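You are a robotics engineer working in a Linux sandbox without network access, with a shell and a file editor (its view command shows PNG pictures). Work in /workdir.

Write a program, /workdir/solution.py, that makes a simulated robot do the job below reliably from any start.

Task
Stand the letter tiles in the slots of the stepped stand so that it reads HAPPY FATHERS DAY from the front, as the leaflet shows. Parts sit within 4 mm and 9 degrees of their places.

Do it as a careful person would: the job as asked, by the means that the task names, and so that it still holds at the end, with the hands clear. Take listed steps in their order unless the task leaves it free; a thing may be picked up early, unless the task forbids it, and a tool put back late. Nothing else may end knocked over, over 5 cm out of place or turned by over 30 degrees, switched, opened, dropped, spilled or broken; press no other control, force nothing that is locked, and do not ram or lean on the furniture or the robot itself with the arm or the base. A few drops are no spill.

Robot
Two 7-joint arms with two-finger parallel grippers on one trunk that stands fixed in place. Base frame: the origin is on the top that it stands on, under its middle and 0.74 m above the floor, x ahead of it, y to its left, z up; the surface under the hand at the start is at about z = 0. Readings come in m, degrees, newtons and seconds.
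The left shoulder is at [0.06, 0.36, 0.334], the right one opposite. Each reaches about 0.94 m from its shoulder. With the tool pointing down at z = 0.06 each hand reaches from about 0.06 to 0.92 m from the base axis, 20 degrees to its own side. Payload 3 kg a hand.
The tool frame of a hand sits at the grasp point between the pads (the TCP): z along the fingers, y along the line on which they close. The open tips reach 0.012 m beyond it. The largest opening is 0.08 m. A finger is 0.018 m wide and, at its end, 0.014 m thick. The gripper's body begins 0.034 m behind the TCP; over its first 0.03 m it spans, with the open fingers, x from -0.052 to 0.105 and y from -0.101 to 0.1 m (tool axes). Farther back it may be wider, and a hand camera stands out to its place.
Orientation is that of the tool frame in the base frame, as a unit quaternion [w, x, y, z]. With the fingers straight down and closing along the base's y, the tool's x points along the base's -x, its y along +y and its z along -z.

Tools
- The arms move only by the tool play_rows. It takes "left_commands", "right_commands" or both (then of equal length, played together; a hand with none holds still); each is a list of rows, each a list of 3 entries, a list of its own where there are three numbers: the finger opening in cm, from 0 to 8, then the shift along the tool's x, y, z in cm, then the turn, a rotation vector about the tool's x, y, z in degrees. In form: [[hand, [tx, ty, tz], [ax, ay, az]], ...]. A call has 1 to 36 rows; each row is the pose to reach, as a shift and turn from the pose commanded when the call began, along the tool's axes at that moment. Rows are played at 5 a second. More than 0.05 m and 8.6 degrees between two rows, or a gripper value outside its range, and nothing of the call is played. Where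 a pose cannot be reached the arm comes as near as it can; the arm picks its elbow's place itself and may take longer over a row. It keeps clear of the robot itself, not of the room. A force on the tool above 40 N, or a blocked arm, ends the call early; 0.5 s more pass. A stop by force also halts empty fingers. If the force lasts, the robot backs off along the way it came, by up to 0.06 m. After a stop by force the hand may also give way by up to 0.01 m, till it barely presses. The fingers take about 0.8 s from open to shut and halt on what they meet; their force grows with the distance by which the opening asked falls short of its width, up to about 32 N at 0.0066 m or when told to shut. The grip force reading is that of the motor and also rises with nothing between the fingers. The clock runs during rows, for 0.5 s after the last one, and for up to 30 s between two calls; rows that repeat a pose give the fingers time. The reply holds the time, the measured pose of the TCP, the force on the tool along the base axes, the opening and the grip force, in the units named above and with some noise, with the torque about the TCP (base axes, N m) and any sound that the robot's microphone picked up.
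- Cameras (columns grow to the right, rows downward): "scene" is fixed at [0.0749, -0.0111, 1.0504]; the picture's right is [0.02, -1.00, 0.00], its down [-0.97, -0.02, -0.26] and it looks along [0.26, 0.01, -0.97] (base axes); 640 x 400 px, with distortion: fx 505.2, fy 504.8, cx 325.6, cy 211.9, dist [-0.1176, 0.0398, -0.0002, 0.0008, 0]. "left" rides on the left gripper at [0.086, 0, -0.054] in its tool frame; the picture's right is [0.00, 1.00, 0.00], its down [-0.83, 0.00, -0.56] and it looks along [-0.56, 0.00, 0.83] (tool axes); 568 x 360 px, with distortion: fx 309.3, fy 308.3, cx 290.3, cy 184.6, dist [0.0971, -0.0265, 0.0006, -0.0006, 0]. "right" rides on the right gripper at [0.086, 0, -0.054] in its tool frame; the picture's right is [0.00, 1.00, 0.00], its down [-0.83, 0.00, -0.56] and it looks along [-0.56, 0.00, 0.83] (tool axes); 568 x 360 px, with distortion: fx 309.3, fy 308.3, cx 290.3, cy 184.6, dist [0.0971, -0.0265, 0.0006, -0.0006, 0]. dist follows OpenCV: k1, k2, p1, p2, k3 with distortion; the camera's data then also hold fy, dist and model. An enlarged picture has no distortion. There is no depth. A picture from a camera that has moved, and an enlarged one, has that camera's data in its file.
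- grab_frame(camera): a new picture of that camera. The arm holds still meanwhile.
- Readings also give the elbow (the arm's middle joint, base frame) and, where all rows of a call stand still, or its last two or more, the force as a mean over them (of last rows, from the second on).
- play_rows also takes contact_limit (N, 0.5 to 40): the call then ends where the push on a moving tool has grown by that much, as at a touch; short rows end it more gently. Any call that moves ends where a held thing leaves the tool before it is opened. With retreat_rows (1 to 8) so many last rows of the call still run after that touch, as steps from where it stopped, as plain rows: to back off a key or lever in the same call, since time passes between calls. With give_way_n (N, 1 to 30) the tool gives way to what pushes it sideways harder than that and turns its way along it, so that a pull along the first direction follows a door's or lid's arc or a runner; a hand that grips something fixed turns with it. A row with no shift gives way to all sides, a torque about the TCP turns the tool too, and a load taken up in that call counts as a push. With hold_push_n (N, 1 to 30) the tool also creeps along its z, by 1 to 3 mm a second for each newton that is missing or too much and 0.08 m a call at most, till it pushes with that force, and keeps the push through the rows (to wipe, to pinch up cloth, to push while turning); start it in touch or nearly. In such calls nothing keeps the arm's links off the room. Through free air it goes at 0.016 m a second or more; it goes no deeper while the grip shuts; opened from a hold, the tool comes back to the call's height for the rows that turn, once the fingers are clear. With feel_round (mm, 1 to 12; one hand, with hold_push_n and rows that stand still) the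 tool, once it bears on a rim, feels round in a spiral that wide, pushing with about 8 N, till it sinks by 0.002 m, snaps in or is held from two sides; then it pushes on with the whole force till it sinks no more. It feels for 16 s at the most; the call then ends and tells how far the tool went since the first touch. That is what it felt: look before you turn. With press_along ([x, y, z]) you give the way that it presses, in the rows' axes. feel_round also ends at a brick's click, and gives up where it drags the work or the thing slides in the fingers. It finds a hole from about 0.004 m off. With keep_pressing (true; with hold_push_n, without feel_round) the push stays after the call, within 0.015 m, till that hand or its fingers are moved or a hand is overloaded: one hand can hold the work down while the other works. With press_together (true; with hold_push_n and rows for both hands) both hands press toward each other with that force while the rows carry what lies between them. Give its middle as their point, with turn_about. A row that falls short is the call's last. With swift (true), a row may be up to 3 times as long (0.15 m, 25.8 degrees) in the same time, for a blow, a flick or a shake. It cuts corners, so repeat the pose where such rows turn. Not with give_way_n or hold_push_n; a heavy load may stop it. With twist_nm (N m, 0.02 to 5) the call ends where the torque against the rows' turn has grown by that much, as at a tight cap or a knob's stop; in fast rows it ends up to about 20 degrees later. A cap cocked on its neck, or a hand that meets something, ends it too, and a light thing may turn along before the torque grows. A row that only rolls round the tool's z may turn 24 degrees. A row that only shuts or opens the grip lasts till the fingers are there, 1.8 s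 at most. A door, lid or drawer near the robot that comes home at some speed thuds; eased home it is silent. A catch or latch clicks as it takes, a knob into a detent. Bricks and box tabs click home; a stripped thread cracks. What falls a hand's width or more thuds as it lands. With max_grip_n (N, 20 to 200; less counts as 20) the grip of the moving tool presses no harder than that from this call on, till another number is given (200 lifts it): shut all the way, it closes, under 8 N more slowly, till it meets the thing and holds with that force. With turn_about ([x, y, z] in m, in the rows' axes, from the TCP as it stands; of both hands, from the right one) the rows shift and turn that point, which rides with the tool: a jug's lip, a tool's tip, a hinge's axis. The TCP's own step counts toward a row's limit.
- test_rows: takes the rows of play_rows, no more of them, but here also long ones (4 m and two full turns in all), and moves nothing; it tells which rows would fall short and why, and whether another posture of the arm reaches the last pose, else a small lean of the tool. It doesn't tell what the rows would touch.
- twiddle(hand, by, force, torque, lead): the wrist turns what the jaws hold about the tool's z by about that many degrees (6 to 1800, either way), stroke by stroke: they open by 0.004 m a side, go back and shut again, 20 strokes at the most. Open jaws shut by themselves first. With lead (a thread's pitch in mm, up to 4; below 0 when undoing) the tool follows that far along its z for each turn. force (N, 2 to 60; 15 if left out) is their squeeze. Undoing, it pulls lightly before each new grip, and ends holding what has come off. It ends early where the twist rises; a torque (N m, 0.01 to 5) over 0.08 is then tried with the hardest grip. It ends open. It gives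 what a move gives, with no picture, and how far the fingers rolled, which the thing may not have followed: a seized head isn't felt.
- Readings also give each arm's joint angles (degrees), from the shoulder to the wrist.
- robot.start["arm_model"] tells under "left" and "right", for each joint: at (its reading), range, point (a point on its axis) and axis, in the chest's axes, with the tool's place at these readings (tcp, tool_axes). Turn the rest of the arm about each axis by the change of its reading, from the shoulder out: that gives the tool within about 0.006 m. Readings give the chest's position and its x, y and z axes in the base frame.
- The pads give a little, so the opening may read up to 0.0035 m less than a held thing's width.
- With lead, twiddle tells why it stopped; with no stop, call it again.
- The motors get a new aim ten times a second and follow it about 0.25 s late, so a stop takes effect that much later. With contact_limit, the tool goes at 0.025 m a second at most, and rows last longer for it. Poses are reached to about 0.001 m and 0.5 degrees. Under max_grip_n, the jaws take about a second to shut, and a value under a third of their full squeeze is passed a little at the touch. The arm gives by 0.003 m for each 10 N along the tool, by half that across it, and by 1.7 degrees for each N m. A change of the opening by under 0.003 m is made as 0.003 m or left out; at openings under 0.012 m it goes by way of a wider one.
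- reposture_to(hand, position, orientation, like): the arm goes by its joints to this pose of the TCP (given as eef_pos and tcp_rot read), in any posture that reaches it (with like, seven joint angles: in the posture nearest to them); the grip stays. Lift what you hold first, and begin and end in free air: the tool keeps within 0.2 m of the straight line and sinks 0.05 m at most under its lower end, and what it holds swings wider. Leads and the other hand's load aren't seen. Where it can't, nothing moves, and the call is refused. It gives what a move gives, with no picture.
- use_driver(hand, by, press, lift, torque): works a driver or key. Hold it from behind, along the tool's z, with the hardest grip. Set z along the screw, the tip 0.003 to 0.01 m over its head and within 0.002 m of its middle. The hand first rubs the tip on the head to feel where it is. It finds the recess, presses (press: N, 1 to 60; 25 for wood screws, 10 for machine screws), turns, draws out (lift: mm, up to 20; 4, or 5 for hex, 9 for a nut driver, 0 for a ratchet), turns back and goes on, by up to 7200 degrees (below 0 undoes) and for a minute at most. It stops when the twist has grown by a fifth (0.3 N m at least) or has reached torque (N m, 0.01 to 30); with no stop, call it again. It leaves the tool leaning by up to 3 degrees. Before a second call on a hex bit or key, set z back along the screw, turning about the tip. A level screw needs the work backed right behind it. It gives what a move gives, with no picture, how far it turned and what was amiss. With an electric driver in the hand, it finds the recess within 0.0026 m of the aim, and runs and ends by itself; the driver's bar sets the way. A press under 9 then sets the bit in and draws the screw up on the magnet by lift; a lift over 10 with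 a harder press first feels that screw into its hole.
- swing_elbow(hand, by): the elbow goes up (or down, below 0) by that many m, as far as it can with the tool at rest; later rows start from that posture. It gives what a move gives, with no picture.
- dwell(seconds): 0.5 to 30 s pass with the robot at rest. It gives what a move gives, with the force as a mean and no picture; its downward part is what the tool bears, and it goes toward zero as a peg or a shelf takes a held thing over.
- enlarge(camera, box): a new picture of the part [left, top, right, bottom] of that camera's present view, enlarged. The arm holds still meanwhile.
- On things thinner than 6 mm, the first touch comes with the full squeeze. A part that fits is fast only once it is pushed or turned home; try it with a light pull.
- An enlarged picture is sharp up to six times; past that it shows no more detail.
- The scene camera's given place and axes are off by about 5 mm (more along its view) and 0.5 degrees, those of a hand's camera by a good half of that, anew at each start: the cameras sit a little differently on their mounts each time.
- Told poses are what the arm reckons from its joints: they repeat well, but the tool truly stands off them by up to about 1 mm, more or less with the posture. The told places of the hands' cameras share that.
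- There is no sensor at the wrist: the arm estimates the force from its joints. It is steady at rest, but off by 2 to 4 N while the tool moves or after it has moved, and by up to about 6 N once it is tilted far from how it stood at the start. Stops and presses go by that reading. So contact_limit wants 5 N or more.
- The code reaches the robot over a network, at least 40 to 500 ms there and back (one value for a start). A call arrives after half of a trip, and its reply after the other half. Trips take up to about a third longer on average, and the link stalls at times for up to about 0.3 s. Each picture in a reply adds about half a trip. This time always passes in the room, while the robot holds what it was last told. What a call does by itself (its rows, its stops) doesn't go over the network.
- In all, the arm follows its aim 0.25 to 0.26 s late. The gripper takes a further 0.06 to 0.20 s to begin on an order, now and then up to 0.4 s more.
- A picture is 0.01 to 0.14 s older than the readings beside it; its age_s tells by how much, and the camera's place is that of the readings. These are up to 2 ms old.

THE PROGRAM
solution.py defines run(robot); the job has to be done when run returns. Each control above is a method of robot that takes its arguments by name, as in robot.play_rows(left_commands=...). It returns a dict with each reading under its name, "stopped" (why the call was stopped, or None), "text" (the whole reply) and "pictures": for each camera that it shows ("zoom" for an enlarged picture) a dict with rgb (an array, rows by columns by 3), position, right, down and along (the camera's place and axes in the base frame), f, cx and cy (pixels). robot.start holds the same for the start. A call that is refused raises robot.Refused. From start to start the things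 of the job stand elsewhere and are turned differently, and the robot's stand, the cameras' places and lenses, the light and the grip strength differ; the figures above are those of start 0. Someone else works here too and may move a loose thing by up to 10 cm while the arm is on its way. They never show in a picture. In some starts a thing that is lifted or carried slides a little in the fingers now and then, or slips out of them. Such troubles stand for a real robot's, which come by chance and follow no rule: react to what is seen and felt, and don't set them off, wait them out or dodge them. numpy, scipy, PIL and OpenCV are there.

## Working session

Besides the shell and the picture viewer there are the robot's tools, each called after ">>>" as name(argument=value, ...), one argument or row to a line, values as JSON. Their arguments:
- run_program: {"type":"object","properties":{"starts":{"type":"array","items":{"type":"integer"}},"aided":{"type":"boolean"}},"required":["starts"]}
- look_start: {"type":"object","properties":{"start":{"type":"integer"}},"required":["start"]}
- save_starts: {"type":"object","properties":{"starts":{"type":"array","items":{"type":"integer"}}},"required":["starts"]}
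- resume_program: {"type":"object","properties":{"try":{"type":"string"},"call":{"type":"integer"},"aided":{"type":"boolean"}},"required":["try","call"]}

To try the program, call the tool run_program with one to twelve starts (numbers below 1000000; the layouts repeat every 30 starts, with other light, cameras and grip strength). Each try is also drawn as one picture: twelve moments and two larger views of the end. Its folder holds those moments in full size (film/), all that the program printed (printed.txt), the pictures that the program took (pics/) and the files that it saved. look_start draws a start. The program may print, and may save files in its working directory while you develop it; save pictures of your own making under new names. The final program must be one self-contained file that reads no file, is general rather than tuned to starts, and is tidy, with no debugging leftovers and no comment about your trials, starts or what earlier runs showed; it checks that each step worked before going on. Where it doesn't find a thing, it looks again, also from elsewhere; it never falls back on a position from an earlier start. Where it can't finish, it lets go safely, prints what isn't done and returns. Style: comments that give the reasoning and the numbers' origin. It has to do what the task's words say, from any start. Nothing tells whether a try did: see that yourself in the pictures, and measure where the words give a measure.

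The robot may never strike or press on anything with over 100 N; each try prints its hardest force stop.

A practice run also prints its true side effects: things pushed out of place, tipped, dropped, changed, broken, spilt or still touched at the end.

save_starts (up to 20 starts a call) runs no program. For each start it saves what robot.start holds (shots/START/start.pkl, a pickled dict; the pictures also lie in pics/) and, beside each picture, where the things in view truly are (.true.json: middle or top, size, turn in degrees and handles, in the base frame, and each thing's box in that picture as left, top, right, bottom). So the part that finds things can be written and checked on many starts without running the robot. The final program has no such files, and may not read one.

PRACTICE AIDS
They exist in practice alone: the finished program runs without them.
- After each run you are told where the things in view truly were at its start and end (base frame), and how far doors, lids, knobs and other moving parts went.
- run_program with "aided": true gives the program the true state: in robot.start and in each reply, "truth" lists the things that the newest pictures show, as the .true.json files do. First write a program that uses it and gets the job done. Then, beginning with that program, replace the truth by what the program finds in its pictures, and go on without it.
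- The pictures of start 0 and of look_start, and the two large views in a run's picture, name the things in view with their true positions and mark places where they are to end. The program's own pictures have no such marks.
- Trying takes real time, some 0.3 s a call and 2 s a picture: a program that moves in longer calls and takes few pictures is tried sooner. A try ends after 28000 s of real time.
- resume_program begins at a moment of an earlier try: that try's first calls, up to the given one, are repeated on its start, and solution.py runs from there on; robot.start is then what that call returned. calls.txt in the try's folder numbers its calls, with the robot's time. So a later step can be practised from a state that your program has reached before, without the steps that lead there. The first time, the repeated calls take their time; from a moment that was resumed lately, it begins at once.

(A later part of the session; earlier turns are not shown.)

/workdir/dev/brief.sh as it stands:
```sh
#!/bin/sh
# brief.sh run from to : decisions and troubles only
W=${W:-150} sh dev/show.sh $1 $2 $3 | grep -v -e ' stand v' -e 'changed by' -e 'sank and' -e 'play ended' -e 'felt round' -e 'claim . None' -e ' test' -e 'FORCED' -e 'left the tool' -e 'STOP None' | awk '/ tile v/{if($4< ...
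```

```bash
cd /workdir && cat src/80_job.py
```

```text
# -------------------------------------------------------------------------------------- the job

# Every other slot of a row comes first, while the fingers have room on both sides of it.
ORDER = sorted(SLOTS, key=lambda slot: (slot[0], slot[1] % 2, slot[1]))
PATIENCE = 30       # steps for a slot; it takes one to three, and a drop takes some four more


def slot_doubt(stand):
    """One view tells little about a tile's distance, so what is known beforehand has to fix that.
    A tile in or on a slot is where the slot is, and only its height and its lean are in doubt.
    It may be wedged along the row, tipped about its foot, 20 mm under its middle."""
    doubt = doubts((0.0005, 0.0005, 0.003), (2, 4, 1.5), stand[:3, :3])
    doubt[4, :3] = np.cross(doubt[4, 3:], 0.02 * UP)
    return doubt


def rest_doubt(frame):
    """A tile that rests squarely keeps its height; one that leans on something may not."""
    return level_doubt(0.003, 5) if abs(frame[2, :3]).max() > 0.9999 else free_doubt(0.001, 3)


def grip_doubt(tool, across, degrees):
    """Between the pads a tile may slide down, and it may be off across that or turned."""
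    level = np.cross(tool[:3, 1], UP) / np.linalg.norm(tool[:2, 1])
    return doubts((across, 0.0005, 0.003), (0.3, degrees, 0.3),
                  np.c_[level, tool[:3, 1], np.cross(level, tool[:3, 1])])


class Job:
    def __init__(self, robot):
        self.robot, self.room = robot, Room()
        self.arms = [Arm(robot, side) for side in SIDES]
        self.arm = self.arms[1]

    # ---- looking

    def use(self, arm):
        """One arm works at a time, from a good posture, while the other is parked."""
        for other in self.arms:
            if other is not arm and not other.parked:
                other.park(self.room.obstacles())
        self.arm = arm
        # Joint 3 reads 0 with the elbow up; joint 5 passes 100 degrees when the wrist flips.
        if arm.parked or abs(arm.joints[2]) > 25 or abs(arm.joints[4]) > 100:
            arm.get_ready(self.room.obstacles())

    def look(self, target, distance, yaw=0.0, slant=25.0, either=True):
        """A view of the target, along about that yaw and that many degrees off straight down.
        The other arm takes it if this one can't."""
        options = grid(np.arange(-180, 180, 15), np.arange(5, 60, 8), (1, 1.2, 1.5))
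        yaws, slants = yaw + options[:, 0], options[:, 1]
        rots = pointing_down(yaws, CAMERA_SLANT - slants)
        eyes = target - rots @ CAMERA_AXIS * distance * options[:, 2:]
        tools, obstacles = pose(rots, eyes - rots @ CAMERA_AT), self.room.obstacles()
        costs = abs(options[:, 0]) / 45 + abs(slants - slant) / 20 + 3 * (options[:, 2] - 1)
        costs += 2 * np.isfinite(self.room.woodwork().first_hit(target + 0.002 * UP, eyes))
        for arm in sorted(self.arms, key=lambda arm: arm is not self.arm)[:1 + either]:
            total = costs + strain(arm.side, tools, obstacles)
            total[arm.shape().gap(tools, obstacles + ROBOT) < 0.02] = np.inf
            for _ in range(8):
                best = total.argmin()
                if total[best] == np.inf:
                    break
                self.use(arm)
                if arm.go(tools[best], obstacles):
                    return arm.photo()
                total[np.linalg.norm(eyes - eyes[best], axis=1) < 0.05] = np.inf
        raise Mishap("no arm can look at that place")

    def look_round(self, target, distance, yaws, slant):
        """Views from several sides, as many as can be had. The sides differ by chance from one
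        time to the next, so that a second look tells something new."""
        views = []
        for yaw in np.array(yaws) + CHANCE.uniform(-30, 30):
            with contextlib.suppress(Mishap):
                views.append(self.look(target, distance, yaw, slant))
        return views

    def others(self):
        """What may hide a part of the stand, or be taken for one."""
        loose = [tile.frame for tile in self.room.tiles if tile.resting and not tile.slot]
        return (self.room.leaflet + self.room.racks + Boxes(loose, [TILE] * len(loose))
                + self.arm.load.moved(self.arm.tool))

    def locate_stand(self):
        """Find the stand anew from high above, wherever it is; gives that view."""
        filled = self.room.filled()
        for shift in ((0, 0, 0), (0.08, 0.06, 0), (0.08, -0.06, 0), (-0.06, 0, 0)):
            view = self.look(MIDDLE + shift, 0.56, slant=13, either=False)
            stand, share, _ = fit_stand(view, find_stand(view, filled, self.others()),
                                        level_doubt(0.004, 2), self.others(), filled)
            if share > 0.55:
                self.room.move_stand(stand)
                return view
        raise Mishap("the stand isn't to be seen")

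    def track_stand(self, view, search=True):
        """Take the stand as this close view shows it, errors of the arm's posture and all, so
        that they cancel against those of a tile in the same view. False if it isn't there, nor,
        with a search, within a centimetre or so."""
        room, doubt = self.room, doubts((0.001, 0.001, 0.0005), (0.1, 0.1, 0.35))
        stand, share, _ = fit_stand(view, levelled(room.stand), doubt, self.others(), room.filled())
        if share < 0.65 and search:
            guess = find_stand(view, room.filled(), self.others(), room.stand)
            stand, share, _ = fit_stand(view, guess, doubt, self.others(), room.filled())
        if share >= 0.65:
            room.move_stand(stand)
        return share >= 0.65

    def calibrate(self, top):
        """The camera sits some millimetres off its told place. Its true place is the one that
        makes the stand come out the same from all sides. False if the views don't agree."""
        stand, views, traces = self.room.stand, [top], []
        inward = -np.sign(shoulder(self.arm.side)[1])
        # Views that all aimed at one point would leave the camera's roll open.
        shots = (0.1, -45, 20), (-0.1, -45, 20), (-0.08, 45, 35), (0.08, 135, 15)
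        for along, yaw, slant in shots:
            target = apply(stand, np.array([[along, 0, STEP_TOP[1]]]))[0]
            views.append(self.look(target, 0.29, inward * yaw, slant, False))
        for view in views:
            traces += fit_stand(view, find_stand(view, (), self.others(), stand),
                                free_doubt(0.005, 0.5), self.others(), ())[2]
        stand, change, share = adjust(views, traces, stand, level_doubt(0.01, 2),
                                      free_doubt(0.004, 0.4))
        if share > 0.8:
            top.camera.mount = top.camera.mount @ change
            self.room.move_stand(stand)
        return share > 0.8

    def map_table(self, top):
        room = self.room
        for shift in (0, 0.15, -0.15):
            racks = find_racks(top, room.stand)
            ahead = self.look(MIDDLE + (0.18, shift, 0.08), 0.45, slant=29, either=False)
            leaflet = find_leaflet([top, ahead], room.woodwork() + racks)
            if leaflet is not None and len(racks.frames) == 2:
                break
            top = self.locate_stand()
        else:
            raise Mishap("the racks and the leaflet aren't to be seen")
        room.racks, room.leaflet = racks, leaflet
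        # Another leaflet stands beyond the racks on the left, and the wall is behind them both.
        far, left, _ = racks.corners().max(0)
        room.unseen = Boxes.spanning((far, 0.9, left + 0.1, 0.9, 0, 0.28),
                                     (leaflet.corners()[:, 0].max(), 0.9, -0.9, 0.9, 0, 0.6))
        # Beyond the racks the table may end.
        room.spots = bare_spots(top, room.solids(), np.sort(racks.frames[:, 1, 3]) + (-0.04, 0.04))

    def survey(self):
        """Calibrate both cameras, and find everything. Each looks at the rack across from it."""
        room, views = self.room, []
        for arm in self.arms[::-1]:
            self.use(arm)
            for _ in range(3):
                top = self.locate_stand()
                if not len(room.racks.frames):
                    self.map_table(top)
                if self.calibrate(top):
                    break
            else:
                raise Mishap("the views of the stand don't agree")
            inward = -np.sign(shoulder(arm.side)[1])
            rack = max(room.racks.frames[:, :3, 3], key=lambda place: inward * place[1])
            views += [self.look(rack + 0.02 * UP, 0.3, inward * yaw, slant, False)
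                      for yaw, slant in ((45, 30), (110, 20))]
        cells = grid(np.arange(-0.1, 0.1, 0.004), np.arange(-0.085, 0.085, 0.004), (0.025, 0.038))
        cells = apply(room.racks.frames, cells).reshape(-1, 3)
        letters = "".join(WORDS)
        for letter in sorted(set(letters), reverse=True):
            found = search_tiles(views, letter, letters.count(letter), room, cells, in_rack=True)
            for number in range(letters.count(letter)):
                # Until its letter is read, a tile is taken to stand upright and face the robot.
                tile = Tile(letter, pose(turn("z", -90), MIDDLE))
                tile.resting = number < len(found)
                if tile.resting:
                    tile.frame = turned_like(found[number][0], tile.frame)
                    tile.orient(views, room.solids())
                room.tiles.append(tile)

    def find(self, tile):
        """Look for a tile that isn't where it was: round there first, then all over the table."""
        room, last = self.room, tile.frame[:3, 3] * [1, 1, 0]
        tile.searches += 1
        self.locate_stand()     # what has moved the tile may have moved that too
        places = grid((0.22, 0.42), (-0.3, 0, 0.3), [0])
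        for place in [last, *sorted(places, key=lambda place: np.linalg.norm(place - last))]:
            views = self.look_round(place, 0.34, (-60, 60), 15)
            cells = place + grid(*[np.arange(-0.2, 0.2, 0.006)] * 2, np.arange(0.005, 0.12, 0.006))
            liking = 0.3 + np.exp(-((cells - last)[:, :2] ** 2).sum(1) / 0.12 ** 2)
            liking *= ROBOT.distance(cells) > 0
            for frame, _ in search_tiles(views, tile.letter, 2, room, cells, liking, 0.3):
                top = frame[:3, 3] + UP * (abs(frame[2, :3]) @ TILE)
                views = self.look_round(top, 0.18, (-100, 0, 100), 28)
                cells = frame[:3, 3] + grid(*[np.arange(-0.03, 0.03, 0.004)] * 3)
                least = 0.65 if tile.searches == 1 else 0.5     # a tile in the open gets 0.85
                for frame, _ in search_tiles(views, tile.letter, 1, room, cells, least=least):
                    tile.frame = turned_like(frame, tile.frame)
                    tile.read, tile.searches = False, 0
                    tile.orient(views, room.solids())
                    tile.resting = tile.handled = True
                    return
        raise Mishap(f"the {tile.letter} isn't to be seen")

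    def see(self, tile, view, doubt, lifts=(0,)):
        """Refine a tile's pose in a view; False if it isn't there. It may be higher or lower.
        A view that shows next to nothing of its place changes nothing."""
        with self.room.without(tile):
            distance = np.linalg.norm(view.eye - tile.frame[:3, 3])
            evidence = Evidence(view, tile.letter, self.room, distance)
            if evidence.cover(tile.frame[None])[1] < 0.00015:
                return True
            seeds = raised(tile.frame, np.repeat(lifts, 6 // len(lifts)))
            frame, grade = match_tile([evidence], seeds, doubt, self.room, tile.frame)
            if grade < 0.5:
                return False
            tile.frame = frame
            return tile.orient([view], self.room.solids())

    def review(self, tile, slot, aside=0, slant=30):
        """See from the front how a tile sits in a slot; gives that view."""
        room = self.room
        view = self.look(tile.frame[:3, 3] + 0.01 * UP, 0.18, yaw_of(room.stand[:3, 1]) + aside,
                         slant)
        self.track_stand(view)
        tile.frame = room.stand @ seat(slot)
        tile.resting = self.see(tile, view, slot_doubt(room.stand), (0, 0.005))
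        return view

    def claim(self, tile):
        """Count a tile as home if it sits in a slot for its letter, and the letter has been seen
        to be the right way round."""
        room, views = self.room, []
        for aside, slant in ((0, 30), (20, 45), (-20, 45)):
            if room.slot_at(tile) and not tile.read:
                views.append(self.review(tile, room.slot_at(tile), aside, slant))
        if views and not tile.read:
            with room.without(tile):
                tile.orient(views, room.solids(), margin=0)
        tile.slot = room.slot_at(tile)
        if tile.slot:
            tile.frame = room.stand @ seat(tile.slot)

    def inspect(self):
        """Look over the stand from the front, a half at a time. A tile that isn't home any more
        loses its claim; True if none did."""
        room, before = self.room, len(self.room.filled())
        for half in (-1, 1):
            for _ in range(2):
                target = apply(room.stand, np.array([[half * 0.06, 0, STEP_TOP[2] + 0.04]]))[0]
                view = self.look(target, 0.22, yaw_of(room.stand[:3, 1]), 35)
                if self.track_stand(view):
                    break
                self.locate_stand()
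            for tile in room.tiles:
                if tile.slot and (mouth(tile.slot)[0] > 0) == (half > 0):
                    tile.resting = self.see(tile, view, slot_doubt(room.stand))
                    tile.slot = room.slot_at(tile)
        return len(room.filled()) == before

    # ---- handling

    def choose(self, slot):
        """The planner of a tile for the slot, and its next move as the robot has agreed to make
        it. The move is None if no grip reaches the tile."""
        tiles = [tile for tile in self.room.tiles
                 if tile.letter == letter_of(slot) and tile.resting and not tile.slot]
        # A tile that is on its way goes on. Of two that can go straight to the slot the more
        # awkward is taken, as later slots are harder to get at.
        handled = [tile for tile in tiles if tile.handled]
        planners = [Planner(self.room, tile, slot)
                    for tile in list(filter(self.room.in_the_way, handled)) or handled or tiles]
        direct = {p: min([move[0] for move in p.moves(False)], default=np.inf) for p in planners}
        planners.sort(key=lambda p: (direct[p] > 3.3, -min(direct[p], 3.3)))
        # Working out the moves by way of the table takes seconds, and none costs less than 3.6.
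        for by_table, planner in itertools.product((True,) if handled else (False, True), planners):
            move = self.agreed(planner, [move for move in planner.moves(by_table)
                                         if by_table or move[0] < 3.6])
            if move:
< truncated lines 280-291 >
...Planner(room, tile, planner.slot).taking(tile.frame)).all():
                return planner, None
        for other in (Planner(room, other, other.slot) for other in near):
            move = self.agreed(other, [move for move in other.moves(True) if not move[-1]])
            if move:
                tile.resting = False        # it may be leaning on that neighbour
                return other, move
        return planner, None

    def agreed(self, planner, moves):
        """The first of the moves that the robot agrees to make, with its arm in use; or None."""
        tile, refused = planner.tile, []
        for _, side, grip, place, into_slot in moves:
            ends = tile.frame @ GRIPS[grip], raised(place, 0.009) @ GRIPS[grip]
            if len(refused) == 30 or any(
                    side == other and far < 0.004 and angle < 5 for other, tool in refused
                    for far, angle in (difference(tool, end) for end in ends)):
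                continue
            problem = self.rehearse(self.arms[side], ends, GRIP_WIDTHS[grip], planner)
            if problem is None or into_slot and problem is ends[1]:
                tile.tire(grip, side)
            if problem is None:
                return grip, place, into_slot
            refused.append((side, problem))
        return None

    def rehearse(self, arm, ends, width, planner):
        """None if the robot agrees to go to both poses in turn; else the one it won't go to."""
        self.use(arm)
        start, before, shape = arm.aim, [], PALM + fingers(width, width + PLAY)
        for end in ends:
            corners = arm.route(start, end, planner.obstacles, shape, before)
            if corners is None:
                return end
            start, before = end, arm.path(corners, 0.15, 45)
        return None

    def pick(self, planner, grip):
        arm, tile, width = self.arm, planner.tile, GRIP_WIDTHS[grip]
        arm.opening = width + PLAY
        if not arm.go(raised(tile.frame @ GRIPS[grip], 0.06), self.room.obstacles()):
            raise Mishap(f"the hand can't get over the {tile.letter}")
        before = tile.frame
        if not self.see(tile, arm.photo(), rest_doubt(before)):
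            tile.resting, tile.slot = False, None
            raise Mishap(f"the {tile.letter} isn't where it was")
        tool = tile.frame @ GRIPS[grip]
        costs = hand_costs(tool[None], np.array([width]), planner.obstacles, -0.0005)
        if difference(before, tile.frame)[1] > 90 or np.isinf(costs).all():
            raise Mishap(f"the {tile.letter} needs another grip")
        tile.resting, tile.handled, tile.slot = False, True, None
        if not arm.feel(raised(tool, 0.055), tool):
            raise Mishap(f"the hand met something on its way to the {tile.letter}")
        arm.set_fingers(0)
        arm.grip = width
        if not arm.holds():
            arm.grip = None
            raise Mishap(f"the fingers closed to {1000 * arm.width:.0f} mm on the {tile.letter}")
        # The fingers push the tile to their middle and square to their pads.
        held = squared(inverse(arm.tool) @ tile.frame, np.eye(3)[1])
        arm.load = Boxes(pose(held[:3, :3], held[:3, 3] * [1, 0, 1]), TILE)
        return arm.feel(raised(arm.aim, 0.012), limit=15)

    def measure(self, tile, view, in_the_open=True):
        """Find how the tile sits in the fingers now. Where others may hide its foot, only a slide
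        can be told. If nothing near the expected pose fits, it may have been twisted; if nothing
        fits at all, the fingers still tell that it is there, and it is left to the touch."""
        arm = self.arm
        likely = (0.0012, 1.5) if in_the_open else (0.00015, 0.15)
        for doubt in (grip_doubt(arm.tool, *likely), grip_doubt(arm.tool, 0.004, 12)):
            tile.frame = arm.tool @ arm.load.frames[0]
            if self.see(tile, view, doubt, (0, -0.004, -0.008)):
                arm.load = Boxes(inverse(arm.tool) @ tile.frame, TILE)
                return

    def insert(self, tile, slot):
        """Put the held tile into the slot and let go; False if this grip can't do that."""
        arm, room, side = self.arm, self.room, self.arms.index(self.arm)

        def over(height):
            return arm.putting(room.stand @ seat(slot), height)

        def height():
            return (arm.tool @ arm.load.frames[0] - room.stand @ seat(slot))[2, 3]

        def in_line():      # if not, the hand has to turn on a way that is checked
            return difference(arm.aim, over(0))[1] < 10

        def let_go_height():
            costs, heights = slot_costs(room.stand @ seat(slot), inverse(arm.load.frames),
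                                        np.array([arm.grip]), room.obstacles(), -0.001)
            return heights[0, side] if costs[0, side] < np.inf else None

        near = SLOT_DEPTH + 0.004
        for _ in range(4):
            # First from the height of travel, where it does no harm if the stand has moved.
            if not arm.go(arm.lifted(over(0.035), arm.shape()), room.obstacles()):
                return False
            view = arm.photo()
            self.measure(tile, view)
            if not self.track_stand(view):
                self.locate_stand()
                continue
            let_go = let_go_height()
            if let_go is None:
                return False
            if not (in_line() and arm.feel(arm.lifted(over(0.035), arm.shape()), over(near))):
                continue
            # A closer view corrects the aim, unless the higher steps hide too much from it.
            view = arm.photo()
            if self.track_stand(view, search=False):
                self.measure(tile, view, in_the_open=False)
            if not in_line():
                continue
            # Heights are known to about 1 mm. A tile that grazes the chamfer often goes in at the
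            # second go. Feeling round needs room under the fingers, as it presses hard on wood.
            deep = let_go < SLOT_DEPTH / 2
            if not arm.feel(over(near), over(let_go - 0.001), limit=6):
                arm.feel(over(let_go - 0.001), limit=6)
            if deep and height() > SLOT_DEPTH / 2:
                arm.feel_round()
            if height() < max(let_go + 0.0015, SLOT_DEPTH / 2):
                view = self.release(tile, room.stand @ seat(slot))
                self.track_stand(view, search=False)
                tile.frame = room.stand @ seat(slot)
                self.confirm(tile, view, slot_doubt(room.stand), (0, 0.005))
                return True
            arm.play(line(arm.aim, raised(arm.aim, near), 0.005))
        return False

    def set_down(self, tile, places):
        """Stand or lay the held tile on the first of these places that the arm can get to."""
        arm, obstacles = self.arm, self.room.obstacles()
        for _ in range(2):
            for place in places:
                if (arm.route(arm.aim, arm.putting(place), obstacles, arm.shape())
                        and arm.go(arm.putting(place, 0.03), obstacles)):
                    self.measure(tile, arm.photo())
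                    place = turned_like(place, tile.frame)      # its letter may have been read
                    if (difference(place, tile.frame)[1] < 10
                            or arm.go(arm.putting(place, 0.03), obstacles)):
                        arm.feel(arm.putting(place, 0.02), arm.putting(place, -0.0005), limit=6)
                        self.confirm(tile, self.release(tile, place), rest_doubt(place))
                        return
            arm.get_ready(obstacles)
        raise Mishap(f"there is no place to set the {tile.letter} down")

    def release(self, tile, place):
        """Let go and back off, slowly at first; gives a view from there."""
        arm = self.arm
        width, arm.grip, arm.load = arm.grip, None, Boxes()
        tile.frame, tile.resting, tile.presses = place, True, 0
        arm.set_fingers(width + PLAY)
        arm.play(np.r_[line(arm.aim, raised(arm.aim, 0.02), 0.01), [raised(arm.aim, 0.06)]])
        return arm.photo()

    def confirm(self, tile, view, doubt, lifts=(0,)):
        tile.resting = self.see(tile, view, doubt, lifts)
        if not tile.resting:
            raise Mishap(f"the {tile.letter} didn't stay where it was put")

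    def withdraw(self, tile):
        """After a mishap: open the hand and rise. A tile that is still held is first lowered
        till it touches something."""
        arm = self.arm
        with contextlib.suppress(Mishap):
            if arm.grip:
                lowest = arm.shape().moved(arm.aim).corners()[:, 2].min()
                arm.feel(raised(arm.aim, -lowest), limit=6)
        if len(arm.load.frames):
            tile.frame = arm.tool @ arm.load.frames[0]
        arm.grip, arm.load = None, Boxes()
        if arm.opening == 0:
            arm.set_fingers(min(0.08, arm.width + PLAY))
        arm.rise()

    def move(self, planner, grip, place, into_slot):
        """Take the tile into the slot or, as planned or failing that, to the table."""
        arm, tile, slot, origin = self.arm, planner.tile, planner.slot, planner.tile.frame
        if not self.pick(planner, grip):
            raise Mishap(f"the {tile.letter} is caught")
        try:
            if into_slot and self.insert(tile, slot):
                return
        except Mishap:
            if not arm.grip:
                raise
        places = (Planner(self.room, tile, slot) if into_slot else planner).table_places(
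            self.arms.index(arm), inverse(arm.load.frames[0]), arm.grip)
        self.set_down(tile, [place] * (not into_slot) + [*places[:20], origin])

    def shove(self, planner):
        """Drag a tile that no grip reaches to a roomier place; False if that can't be done."""
        tile = planner.tile
        for side, first, last in planner.shoves()[:30]:
            if self.rehearse(self.arms[side], (first, last), 0, planner) is None:
                break
        else:
            return False
        arm = self.arm
        arm.opening = 0
        if not arm.go(raised(first, 0.03), self.room.obstacles()):
            return False
        tile.resting = False
        if arm.feel(raised(first, -0.005), limit=5):
            raise Mishap(f"the fingertips didn't touch the {tile.letter}")
        # The arm gives 0.3 mm for each newton, so this presses with some 6 N.
        arm.feel(raised(arm.aim, -0.002), limit=12)
        arm.feel(last @ inverse(first) @ arm.aim, limit=12)
        tile.frame = last @ inverse(first) @ tile.frame
        arm.rise()
        return True

    def settle(self, tile):
        """For a tile that is in its slot but doesn't seem home. A view along the row can mislead,
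        so it is first seen from the front. If it is wedged, the shut fingertips come down flat
        on it: they meet its higher corner first, which rights it."""
        room, slot = self.room, self.room.slot_at(tile, slack=3)
        tile.presses += 1
        self.review(tile, slot)
        if room.slot_at(tile) or not room.slot_at(tile, slack=3):
            return
        # The tips are 12 mm beyond the TCP. They aim 1 mm too low, which presses with some 3 N.
        planner = Planner(room, tile, slot)
        tools = pose(pointing_down(np.arange(0, 360, 15)),
                     planner.seat[:3, 3] + UP * (TILE[2] + 0.011))
        costs = hand_costs(tools, np.zeros(len(tools)), planner.obstacles)
        for number, side in zip(*np.unravel_index(np.argsort(costs, None), costs.shape)):
            arm, tool = self.arms[side], tools[number]
            if costs[number, side] < np.inf and self.rehearse(arm, [tool], 0, planner) is None:
                arm.opening = 0
                if arm.go(raised(tool, 0.03), room.obstacles()):
                    arm.feel(tool, limit=12)        # a wedge may hold against 7 N
                    arm.rise()
                    self.review(tile, slot)
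                    return

    def advance(self, slot):
        """Take one step toward filling the slot; False if there is none."""
        # A lost tile is an unknown obstacle, so it comes first whatever its letter.
        lost = [tile for tile in self.room.tiles if not tile.resting and tile.searches < 2]
        wedged = [tile for tile in self.room.tiles
                  if not tile.slot and tile.presses < 2 and self.room.slot_at(tile, slack=3)]
        if lost or wedged:
            tile = (lost + wedged)[0]
            (self.find if lost else self.settle)(tile)
        else:
            planner, move = self.choose(slot)
            if planner is None:
                return False
            if move is None and planner.tile.handled:
                planner, move = self.make_way(planner)
            tile = planner.tile
            try:
                if move is None:
                    dragged = tile.handled and self.shove(planner)
                    tile.resting = False    # if it can't even be dragged, its pose may be mistaken
                    return dragged
                self.move(planner, *move)
            except Exception:
                self.withdraw(tile)
                raise
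        self.claim(tile)
        return True

    def work(self):
        """Fill the slots in their order, but first see to a tile that lies loose on the stand.
        A slot that has used up its patience gets a second turn after all the others."""
        self.survey()
        room, steps = self.room, collections.Counter()
        while True:
            empty = [slot for slot in ORDER
                     if slot not in room.filled() and steps[slot] < 2 * PATIENCE]
            if not empty:
                if self.inspect():
                    return
                continue
            loose = [tile.letter for tile in room.tiles if tile.handled and room.in_the_way(tile)]
            slot = min(empty, key=lambda s: (steps[s] >= PATIENCE, letter_of(s) not in loose))
            steps[slot] += 1
            try:
                if steps[slot] % 8 == 0:        # a tile may have been knocked into the way unseen
                    self.inspect()
                elif not self.advance(slot):
                    steps[slot] += 8
            except Exception as trouble:        # whatever it was, the next step looks anew
                print(f"{WORDS[slot[0]]}, letter {slot[1] + 1}: {trouble}")

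    def stand_back(self):
        for arm in sorted(self.arms, key=lambda arm: arm is not self.arm):
            if not arm.parked:
                arm.park(self.room.obstacles())


def run(robot):
    job = Job(robot)
    for step in (job.work, job.stand_back):
        try:
            step()
        except Exception as trouble:
            print("Stopped:", trouble)
    missing = [f"{letter_of(slot)} of {WORDS[slot[0]]}" for slot in SLOTS
               if slot not in job.room.filled()]
    if missing:
        print("Not in place:", ", ".join(missing))
    else:
        print("The stand reads", *WORDS)
```

```bash
cd /workdir && cat src/70_plan.py src/55_scene.py
```

```text
# ------------------------------------------------------------------------ choosing grips and moves

PLAY = 0.010            # the fingers open this much wider than the tile, to take it and to let go
# How far above its seat a tile may be let go. Between two neighbours there is no room for the
# fingers, so the tile is held by its top 7.5 mm, set 2.5 mm into the slot and left to sink home.
LET_GO = np.array([0.001, 0.003, 0.005, 0.0065, 0.0075, 0.0085, 0.009])
SHUT_HAND = PALM + fingers(0, 0)
CHANCE = np.random.default_rng(0)


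def all_grips():
    """Tool poses in the tile's axes, with the widths gripped and costs: little contact costs
    more, and so does a grip in which the camera can't see the tile's letter."""
    pad = grid(np.linspace(-0.0085, 0.0085, 18), [0], np.linspace(-0.0055, 0.0115, 18))
    tips = np.array([[-0.009, 0, 0.012], [0.009, 0, 0.012]])
    grips = []
    for closing, entry, across in itertools.permutations(range(3)):
        # A tile that lies flat leaves the fingertips 1.2 mm over the table at the least.
        depths = (0.005, 0.0068) if entry == 1 else (0.0075, 0.014)
        shifts = (0,) if across == 1 else np.array([-1, 0, 1]) * (TILE[across] - 0.011)
        for side, hand, lean, depth, shift in itertools.product(
                (-1, 1), (-1, 1), (0, -10, 10, -20, 20, -30, 30, -45, 45, -60, 60), depths, shifts):
            y, z = np.eye(3)[closing] * hand, -np.eye(3)[entry] * side
            rot = np.c_[np.cross(y, z), y, z] @ turn("y", lean)
            at = z * (depth - TILE[entry] - (tips @ rot.T @ z).max())
            points = pad @ rot.T + at
            sunk = points[abs(points[:, entry]) < TILE[entry]]
            slide = np.eye(3)[across] * (shift - sunk[:, across].mean())
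            area = (abs(sunk + slide) < TILE)[:, [entry, across]].all(1).sum()      # square mm
            blind = -(rot @ CAMERA_AT + at)[1] < 0.03
            grips.append((pose(rot, at + slide), 2 * TILE[closing],
                          25 / area + 15 * abs(shift) + 0.2 * blind + 0.4 * (closing == 1)))
    return [np.array(column) for column in zip(*grips)]


GRIPS, GRIP_WIDTHS, GRIP_COSTS = all_grips()


def hand_costs(tools, widths, obstacles, least=0.0005):
    """For each tool pose, and the left and the right arm, what speaks against opening and
    closing the fingers there; inf where the hand has no room or the arm can't reach."""
    lean = np.degrees(np.arccos(np.clip(-tools[:, 2, 2], -1, 1)))
    gap = np.full(len(tools), -1.0)
    for width in np.unique(widths):
        some = np.nonzero((widths == width) & (lean < 62))[0]
        shape = PALM + fingers(width, width + PLAY)
        some = some[shape.gap(tools[some], TABLE, least) >= least]
        gap[some] = shape.gap(tools[some], obstacles + ROBOT, 0.006)
    costs, fits = np.full((len(tools), 2), np.inf), gap >= least
    costs[fits] = np.stack([strain(side, tools[fits], obstacles) for side in SIDES], 1)
    return costs + (0.5 * (lean / 45) ** 2 + 0.3 * ramp(gap, 0.006, 0.001)
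                    + 2 * ramp(gap, 0.0008, -0.001))[:, None]


def slot_costs(home, grips, widths, obstacles, least=0.0005):
    """For each grip and arm, the cost of putting a tile at its home pose, and where to let go."""
    tools = (raised(home, LET_GO)[:, None] @ grips).reshape(-1, 4, 4)
    costs = hand_costs(tools, np.tile(widths, len(LET_GO)), obstacles, least)
    # The camera has to see the stand, which it doesn't once it looks nearly level.
    slant = np.degrees(np.arcsin(np.clip(tools[:, 2, :3] @ CAMERA_AXIS, -1, 1))) + 90
    costs += np.where(slant < 85, 2 * ramp(slant, 65, 85), np.inf)[:, None]
    costs = costs.reshape(len(LET_GO), -1, 2) + (LET_GO / LET_GO[-1])[:, None, None] ** 2
    return costs.min(0), LET_GO[costs.argmin(0)]


class Planner:
    """Ranks the moves that bring a tile to a slot. A move takes the tile with one grip and puts
    it into the slot or on the table; each costs 1 and what speaks against its two ends."""

    def __init__(self, room, tile, slot):
        with room.without(tile):
            self.obstacles = room.obstacles()
        self.room, self.tile, self.slot, self.seat = room, tile, slot, room.stand @ seat(slot)
        self.into_slot = slot_costs(self.seat, GRIPS, GRIP_WIDTHS, self.obstacles)[0]

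    def table_costs(self, places, grips, widths):
        tools = (places[:, None] @ grips).reshape(-1, 4, 4)
        costs = hand_costs(tools, np.tile(widths, len(places)), self.obstacles)
        return costs.reshape(len(places), len(grips), 2)

    def room_at(self, spots):
        """The distance from points on the table to the nearest thing, up to 0.1 m."""
        with self.room.without(self.tile):
            return np.minimum((self.room.solids() + self.room.unseen + ROBOT).distance(spots), 0.1)

    def table(self):
        """Ways to rest a tile on the roomiest spots of the table, and the cost from each of them
        to the slot. That is worked back from the slot, for up to four more moves."""
        spots, free = self.room.spots, self.room_at(self.room.spots)
        merit = (free > 0.03) * (free + 0.3 * np.minimum(spots[:, 0], 0.3))
        places = [np.zeros((0, 4, 4))]
        while len(places) <= 8 and merit.max(initial=0) > 0:
            spot = spots[merit.argmax()]
            merit[np.linalg.norm(spots - spot, axis=1) < 0.07] = 0
            places.append((level_poses(spot[:1], spot[1:2], np.arange(0, 360, 30))[:, None]
                           @ RESTING).reshape(-1, 4, 4))
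        places = np.concatenate(places)
        places[:, 2, 3] = abs(places[:, 2, :3]) @ TILE
        there = self.table_costs(places, GRIPS, GRIP_WIDTHS)
        # The higher a tile stands, the sooner it topples. One that falls may roll 0.2 m, and at
        # the robot's feet it is hard to get at.
        risk = 10 * places[:, 2, 3] + ramp(places[:, 0, 3], 0.26, 0.16)
        holding = self.into_slot
        for _ in range(4):
            onward = 1 + risk + (there + holding + self.tile.grip_costs).min((1, 2))
            by_table = (there + onward[:, None, None]).min(0, initial=np.inf)
            holding = np.minimum(self.into_slot, by_table)
        return places, there, np.minimum(onward, 20)        # a slot may be blocked only for now

    def taking(self, frame):
        """The cost of taking a tile at that pose with each grip and arm. The open fingers come
        down straight, so they have to miss the tile on that way."""
        costs = hand_costs(frame @ GRIPS, GRIP_WIDTHS, self.obstacles) + self.tile.grip_costs
        for width, height in itertools.product(np.unique(GRIP_WIDTHS), (0.01, 0.02, 0.035)):
            some = np.nonzero((GRIP_WIDTHS == width) & np.isfinite(costs).any(1))[0]
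            shape = PALM + fingers(width + PLAY, width + PLAY)
            gap = shape.gap(raised(frame @ GRIPS[some], height), Boxes(frame, TILE))
            costs[some[gap < 0.001]] = np.inf
        return 1 + costs

    def moves(self, by_table):
        """(cost, arm, grip's number, pose to put the tile in, whether that is the slot)."""
        taking = self.taking(self.tile.frame)
        found = [(cost, side, grip, self.seat, True)
                 for (grip, side), cost in np.ndenumerate(taking + self.into_slot) if cost < np.inf]
        if by_table:
            places, there, onward = self.table
            costs = taking + there + onward[:, None, None]
            cheapest = np.unravel_index(np.argsort(costs, None)[:300], costs.shape)
            for place, grip, side in zip(*cheapest):
                if costs[place, grip, side] < np.inf:
                    found.append((costs[place, grip, side], side, grip, places[place], False))
        return sorted(found, key=lambda move: move[0])

    def table_places(self, side, grip, width):
        """The best places on the table for a tile that is held already."""
        places, _, onward = self.table
        costs = self.table_costs(places, grip[None], np.array([width]))[:, 0, side]
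        order = np.argsort(costs + onward)
        return places[order[np.isfinite(costs[order])]]

    def touches(self, count=20000):
        """Tool poses, drawn by chance, that rest the shut fingers on the tile's upper face, and
        their costs for each arm. The fingers' flat ends slide on a tile, but one finger's outer
        edge takes it along, so the hand is rolled by 10 degrees or more."""
        frame = self.tile.frame
        axis, points = abs(frame[2, :3]).argmax(), CHANCE.uniform(-0.6, 0.6, (count, 3))
        points[:, axis] = np.sign(frame[2, axis])
        toward, lean, yaw = CHANCE.uniform(0, (360, 55, 360), (count, 3)).T
        rots = turn("z", toward) @ turn("y", lean) @ pointing_down(yaw)
        lowest = np.clip(-10 * rots[:, 2], -1, 1) * (0.009, 0.014, 0.012)
        tools = pose(rots, apply(frame, points * TILE) - (rots @ lowest[..., None])[..., 0])
        gap = SHUT_HAND.gap(tools, self.obstacles + ROBOT, 0.005)
        good = (gap > 0.0015) & (abs(rots[:, 2, 1]) > np.sin(np.radians(10)))
        costs = np.stack([strain(side, tools[good], self.obstacles) for side in SIDES], 1)
        return tools[good], costs + ((lean / 45) ** 2 + ramp(gap, 0.005, 0))[good, None]

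    def shoves(self):
        """For a tile that no grip can reach: ways to drag it with the fingertips, as (arm, first
        tool pose, last tool pose). Those that end where it can be gripped come first, then those
        that give it most room; chance adds enough that a vain drag isn't just repeated. The tile
        may rub on things by 4 mm, as it is free to turn."""
        frame, draws, found = self.tile.frame, [], []
        # In a tight corner, only one pose in 10000 may be possible.
        while len(draws) < 20 and sum(np.isfinite(costs).sum() for _, costs in draws) < 150:
            draws.append(self.touches())
        tools, costs = map(np.concatenate, zip(*draws))
        best = np.argsort(costs.min(1) + CHANCE.uniform(0, 2, len(tools)))[:150]
        tools, costs = tools[best], costs[best].T
        for yaw, length in grid(np.arange(0, 360, 22.5), (0.012, 0.025, 0.045, 0.07)):
            way = pose(at=np.linspace(0, length, 6)[:, None] * turn("z", yaw)[:, 0])
            rub = Boxes(raised(frame, 0.003), TILE - 0.002).gap(way, self.obstacles)
            moving = (way[:, None] @ tools).reshape(-1, 4, 4)
            gap = SHUT_HAND.gap(moving, self.obstacles + ROBOT, 0.002)
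            clear = gap.reshape(len(way), -1).min(0) > 0.0015
            if rub.min() < min(rub[0], 0) - 0.002 or not clear.any():
                continue
            end = self.room.laid_down(np.array([squared(way[-1] @ frame)] * 2))[1]
            rest = (min(self.taking(end).min(), 8) - 60 * self.room_at(end[:3, 3] * [1, 1, 0])
                    + 20 * length + CHANCE.uniform(0, 1))
            after = [strain(side, way[-1] @ tools, self.obstacles) for side in SIDES]
            for side, cost in enumerate(np.where(clear, costs + after + rest, np.inf)):
                tool = tools[cost.argmin()]
                found.append((cost.min(), side, tool, way[-1] @ tool))
        return [way[1:] for way in sorted(found, key=lambda way: way[0]) if way[0] < np.inf]

# ------------------------------------------------------------------------------- what is known


class Tile:
    def __init__(self, letter, frame):
        self.letter = letter
        self.frame = frame          # where it was last seen or held
        self.resting = True         # whether it is known to rest there now
        self.read = False           # whether its letter has told which way round it is
        self.handled = False        # whether it has left its rack
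        self.searches = 0           # how often it has been looked for in vain
        self.presses = 0            # how often it has been seen to since it was put in a slot
        self.slot = None            # set once it is seen to be home
        self.grip_costs = np.c_[GRIP_COSTS, GRIP_COSTS]     # for the left and the right arm

    def tire(self, grip, side):
        """A grip that has been tried costs more from now on, as do those within some 35 degrees
        of it, so that what doesn't lead on isn't repeated for ever."""
        cosines = ((GRIPS[:, :3, :3] * GRIPS[grip, :3, :3]).sum((1, 2)) - 1) / 2
        self.grip_costs[:, side] += 0.4 * ramp(cosines, 0.8, 1)

    def orient(self, views, solids, margin=0.15):
        """Of the four ways round that look alike in outline, take the one that the letter
        shows, if it beats its upside-down twin by the margin. If the supposed front is blank,
        the letter must be on the other face; False if that belies an earlier reading."""
        marks = np.fmax.reduce(np.array([[read_face(view, self.frame @ flip, self.letter, solids)
                                          for flip in FLIPS] for view in views], float))
        clear = (marks > 0.55) & (marks > np.nan_to_num(np.roll(marks, 2), nan=0.6) + margin)
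        if clear.any():
            self.frame, self.read = self.frame @ FLIPS[np.where(clear, marks, 0).argmax()], True
        elif marks[0] < 0.3 and not marks[2] > 0.3:
            if self.read:
                return False
            self.frame = self.frame @ FLIPS[1]
        return True


class Room:
    """The things on the table."""

    def __init__(self):
        self.stand, self.racks, self.leaflet = None, Boxes(), Boxes()
        self.tiles, self.spots = [], np.zeros((0, 3))
        # Until the table has been seen, all of it is taken to be as high as the leaflet.
        self.unseen = Boxes.spanning((0.3, 0.9, -0.9, 0.9, 0, 0.27))

    def filled(self):
        return [tile.slot for tile in self.tiles if tile.slot]

    def move_stand(self, stand):
        self.stand = stand
        for tile in self.tiles:
            if tile.slot:
                tile.frame = stand @ seat(tile.slot)

    def slot_at(self, tile, slack=1):
        """The slot for its letter in which a tile sits, if any. One view may put a tile that is
        home 2 mm and 5 degrees off. A wedged one leans by 8 degrees and is up to 5 mm too high:
        that takes a slack of 3. One on the rim is 11 mm too high."""
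        for slot in SLOTS if tile.resting else ():
            far, angle = difference(tile.frame, self.stand @ seat(slot))
            if letter_of(slot) == tile.letter and far < 0.003 * slack and angle < 6 * slack:
                return slot
        return None

    def in_the_way(self, tile):
        """Whether a tile lies loose on the stand or against it."""
        return (tile.resting and not tile.slot
                and STAND_BOXES.moved(self.stand).distance(tile.frame[:3, 3]) < 0.03)

    def admits(self, frame):
        """Whether a tile could be at that pose: not in the table or the robot, nor with its
        middle deep in a known tile. It may overlap one, which it may have tilted as it fell."""
        middle = frame[:3, 3]
        return (Boxes(frame, TILE).corners()[:, 2].min() > -0.003 and ROBOT.distance(middle) > 0
                and self.tile_boxes().distance(middle) > -0.002)

    def woodwork(self):
        return self.racks + (Boxes() if self.stand is None else STAND_BOXES.moved(self.stand))

    def tile_boxes(self, letter=None):
        frames = [tile.frame for tile in self.tiles
                  if tile.resting and letter in (None, tile.letter)]
        return Boxes(frames, [TILE] * len(frames))

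    def solids(self):
        return self.woodwork() + self.leaflet + self.tile_boxes()

    def obstacles(self):
        return self.solids() + self.unseen + TABLE

    @contextlib.contextmanager
    def without(self, *tiles):
        """The room as it would be without these tiles."""
        kept, self.tiles = self.tiles, [tile for tile in self.tiles if tile not in tiles]
        try:
            yield
        finally:
            self.tiles = kept

    def laid_down(self, frames):
        """Level poses, each brought to rest on what is under its middle. Of those that stand
        on end over woodwork, every other one is taken to be in a slot."""
        frames, wood = frames.copy(), self.woodwork()
        floor, depth = np.zeros(len(frames)), np.zeros(len(frames))
        for frame, half in zip(wood.frames, wood.halves):
            over = Boxes(frame, half).distance(frames[:, :3, 3] * [1, 1, 0]) < 0.001
            floor[over] = 2 * half[2]
            depth[over] = min(SLOT_DEPTH, 2 * half[2] - RACK_FLOOR)
        sunk = (abs(frames[:, 2, 2]) > 0.9) & (np.arange(len(frames)) % 2 == 0)
        frames[:, 2, 3] = floor - sunk * depth + abs(frames[:, 2, :3]) @ TILE
        return frames
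```

View /workdir/runs/035_start233/film.png

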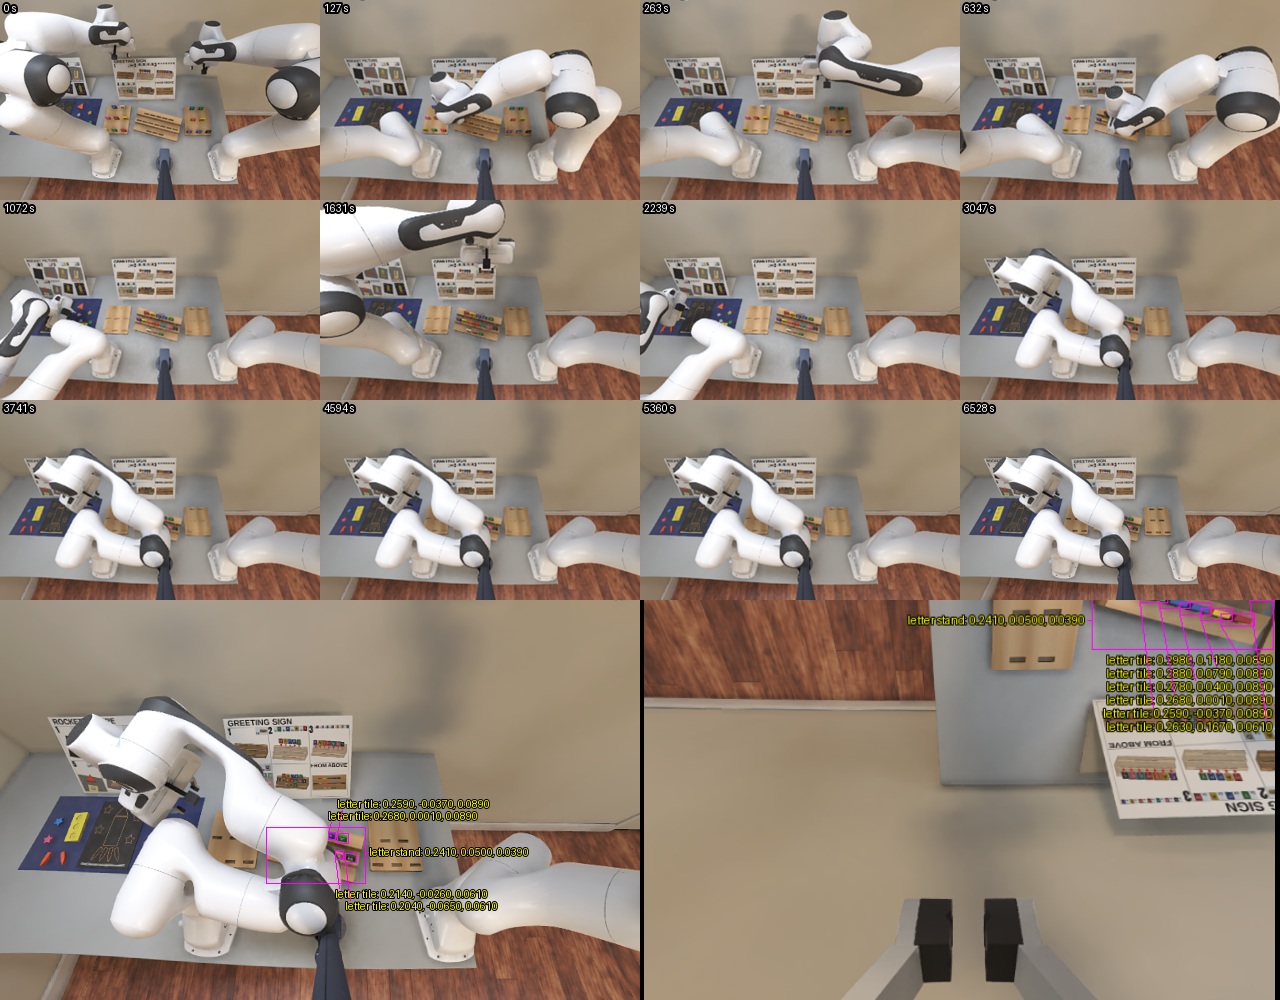

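```bash
cd /workdir && cat dev/short.sh; head -3 runs/035_start233/calls.txt | cut -c1-400; grep -n -i "stopp\|left the tool" runs/035_start233/calls.txt | cut -c1-260 | head -70; ls runs/035_start233/pics | wc -l
```

```text
#!/bin/sh
sh dev/brief.sh $1 ${2:-90} ${3:-99999} | grep -v -e 'claim' -e release -e '^ *[0-9]* search' | cut -c1-130 | awk '{ if ($0 ~ / slot$/) {printf "%s %s%s %s %s %s/%s%s;", $1,$2,$3,$4,$(NF-6),$(NF-4),$(NF-3),substr($(NF-2),1,1); s=1} else { if(s) print ""; s=0; print} }'; echo
1 0.2 s test_rows
2 2.9 s play_rows
3 4.6 s reposture_to
342
```

```bash
cd /workdir && cat dev/mk_resume2.py; cat dev/replay.py; cat dev/contact.py; cat dev/build.sh
```

```text
"""resume build from an unaided try: wedge tests"""
import sys,pickle,base64
sys.path.insert(0,'/workdir/dev')
from replay import *
def make(run,right,left,ahead,filled,slot,side,rack_views):
    r=Replay(run,right,left); room=r.room
    j=Job.__new__(Job); j.room=room; j.look=lambda *a,**k: r.V(ahead,'right',.08); j.map_table(r.V(right[0],'right',.08))
    r.fill(filled+[slot])
    for t in room.tiles: t.read=t.handled=True
    room.tiles[-1].slot=None
    for L,xy in rack_views:
        t=Tile(L,pose(turn('z',-90),(*xy,.027))); room.tiles.append(t)
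    s=dict(stand=room.stand,racks=(room.racks.frames,room.racks.halves),leaflet=(room.leaflet.frames,room.leaflet.halves),spots=room.spots,unseen=(room.unseen.frames,room.unseen.halves),tiles=[{k:v for k,v in t.__dict__.items() if k!='grip_costs'} for t in room.tiles])
    cams={k:(c.mount,c.cast) for k,c in r.cam.items()}
    open('/workdir/dev/x_resume.py','w').write('''
import base64
def _survey(j):
    s, cams, side = _pk.loads(base64.b64decode(%r)); r = j.room
    r.stand = s['stand']; r.racks = Boxes(*s['racks']); r.leaflet = Boxes(*s['leaflet']); r.spots = s['spots']; r.unseen = Boxes(*s['unseen'])
    for t in s['tiles']:
        k = Tile(t['letter'], t['frame']); k.__dict__.update(t); r.tiles.append(k)
    for a in j.arms:
        a.camera.mount, a.camera.cast = cams[a.side]; a.parked = a.side != side; a.opening = round(a.width, 3)
        if a.side == side: j.arm = a
    t = [t for t in r.tiles if t.handled and not t.slot][0]
    v = j.arm.photo(); j.track_stand(v, search=False); t.frame = r.stand @ seat(%r)
    j.confirm(t, v, slot_doubt(r.stand), (0, 0.005)); j.claim(t)
Job.survey = _survey
''' % (base64.b64encode(pickle.dumps((s,cams,side))),slot))
if sys.argv[1]=='219': make('032_start219',(9,16,23,27,30),(48,52,55,59,62),13,[s for s in SLOTS if s!=(2,1)],(2,1),'left',[])
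else: make('030_start206',(9,20,23,27,30),(48,52,55,59,62),13,[(0,0),(0,2),(0,4)],(0,1),'right',
   [('A',(.335,.218)),('H',(.335,.28)),('R',(.335,.342)),('D',(.42,.249)),('P',(.42,.311)),('F',(.25,-.208)),('S',(.25,-.332)),('T',(.335,-.239)),('A',(.335,-.301)),('E',(.42,-.239)),('Y',(.42,-.301))])
import sys,json,cv2,numpy as np
sys.dont_write_bytecode=True
sys.path.insert(0,'/workdir')
from solution import *
np.set_printoptions(precision=1,suppress=True,linewidth=200)
class Replay:
    def __init__(s,run,right,left):
        s.D=f'/workdir/runs/{run}/pics/'; s.cam={'left':Camera(),'right':Camera()}; s.room=Room()
        for side,ns in(('right',right),('left',left)):
            vs=[s.V(n,side,.08) for n in ns]; top=vs[0]
            stand=fit_stand(top,find_stand(top,(),Boxes()),level_doubt(.004,2),Boxes(),())[0]
            tr=[fit_stand(v,find_stand(v,(),Boxes(),stand),free_doubt(.005,.5),Boxes(),())[2][0] for v in vs]
            stand,ch,sh=adjust(vs,tr,stand,level_doubt(.01,2),free_doubt(.004,.4)); s.cam[side].mount=ch; print(sh,stand[:3,3]*1000)
            s.room.stand=stand
        s.room.racks=find_racks(top,stand)
    def V(s,n,side,width=0.042):
        p=json.load(open(f'{s.D}{n:03d}_{side}.json')); p['rgb']=cv2.imread(f'{s.D}{n:03d}_{side}.png')[...,::-1].copy()
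        told=pose(np.c_[p['right'],p['down'],p['along']],p['position'])
        tool=told@inverse(pose(np.c_[(0,1,0),(-.829,0,-.559),(-.559,0,.829)],CAMERA_AT))
        return View(p,s.cam[side],fingers(width-.001,width+.002).moved(tool))
    def fill(s,slots):
        s.room.tiles=[]
        for k in slots:
            t=Tile(letter_of(k),s.room.stand@seat(k)); t.slot=k; s.room.tiles.append(t)
    def test(s,slot,*views):
        room=s.room
        for a in views:
            v=s.V(*a)
            st,sh,_=fit_stand(v,levelled(room.stand),doubts((.001,.001,.0005),(.1,.1,.35)),room.racks,room.filled())
            if sh>.65: room.move_stand(st)
            home=room.stand@seat(slot)
            ev=[Evidence(v,letter_of(slot),room,np.linalg.norm(v.eye-home[:3,3]))]
            for nm,db in (('slot',IN_SLOT),('wedge',doubts((.002,.0005,.003),(2,8,1.5),home[:3,:3]))):
                f,g=match_tile(ev,raised(home,np.repeat((0,.005),3)),db,room,home); x=step_of(inverse(home)@turned_like(f,home))
                print(a,'%.2f'%sh,nm,x[:3]*1000,np.degrees(x[3:]),'%.2f'%g)
# contact.py DIR from to [cols]: contact sheet of a try's pictures
import sys,glob,re,cv2,numpy as np
f=sorted(glob.glob(f'runs/{sys.argv[1]}/pics/*.png'),key=lambda p:int(re.findall(r'(\d+)_',p.split('/')[-1])[0]))[int(sys.argv[2]):int(sys.argv[3])]
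C=int(sys.argv[4]) if len(sys.argv)>4 else 4; W=1520//C
ims=[]
for p in f:
    i=cv2.resize(cv2.imread(p),(W,W*360//568),interpolation=cv2.INTER_AREA); cv2.putText(i,p.split('/')[-1][:5],(3,14),0,0.45,(0,0,255),1); ims.append(i)
while len(ims)%C: ims.append(ims[0]*0)
cv2.imwrite('/tmp/c.png',np.vstack([np.hstack(ims[i:i+C]) for i in range(0,len(ims),C)]))
#!/bin/sh
# build.sh [final]
cd /workdir; cat src/*.py > solution.py
[ "$1" = final ] || cat dev/debug.py $1 >> solution.py
python3 -c "import ast;ast.parse(open('solution.py').read())"; wc -l solution.py
```

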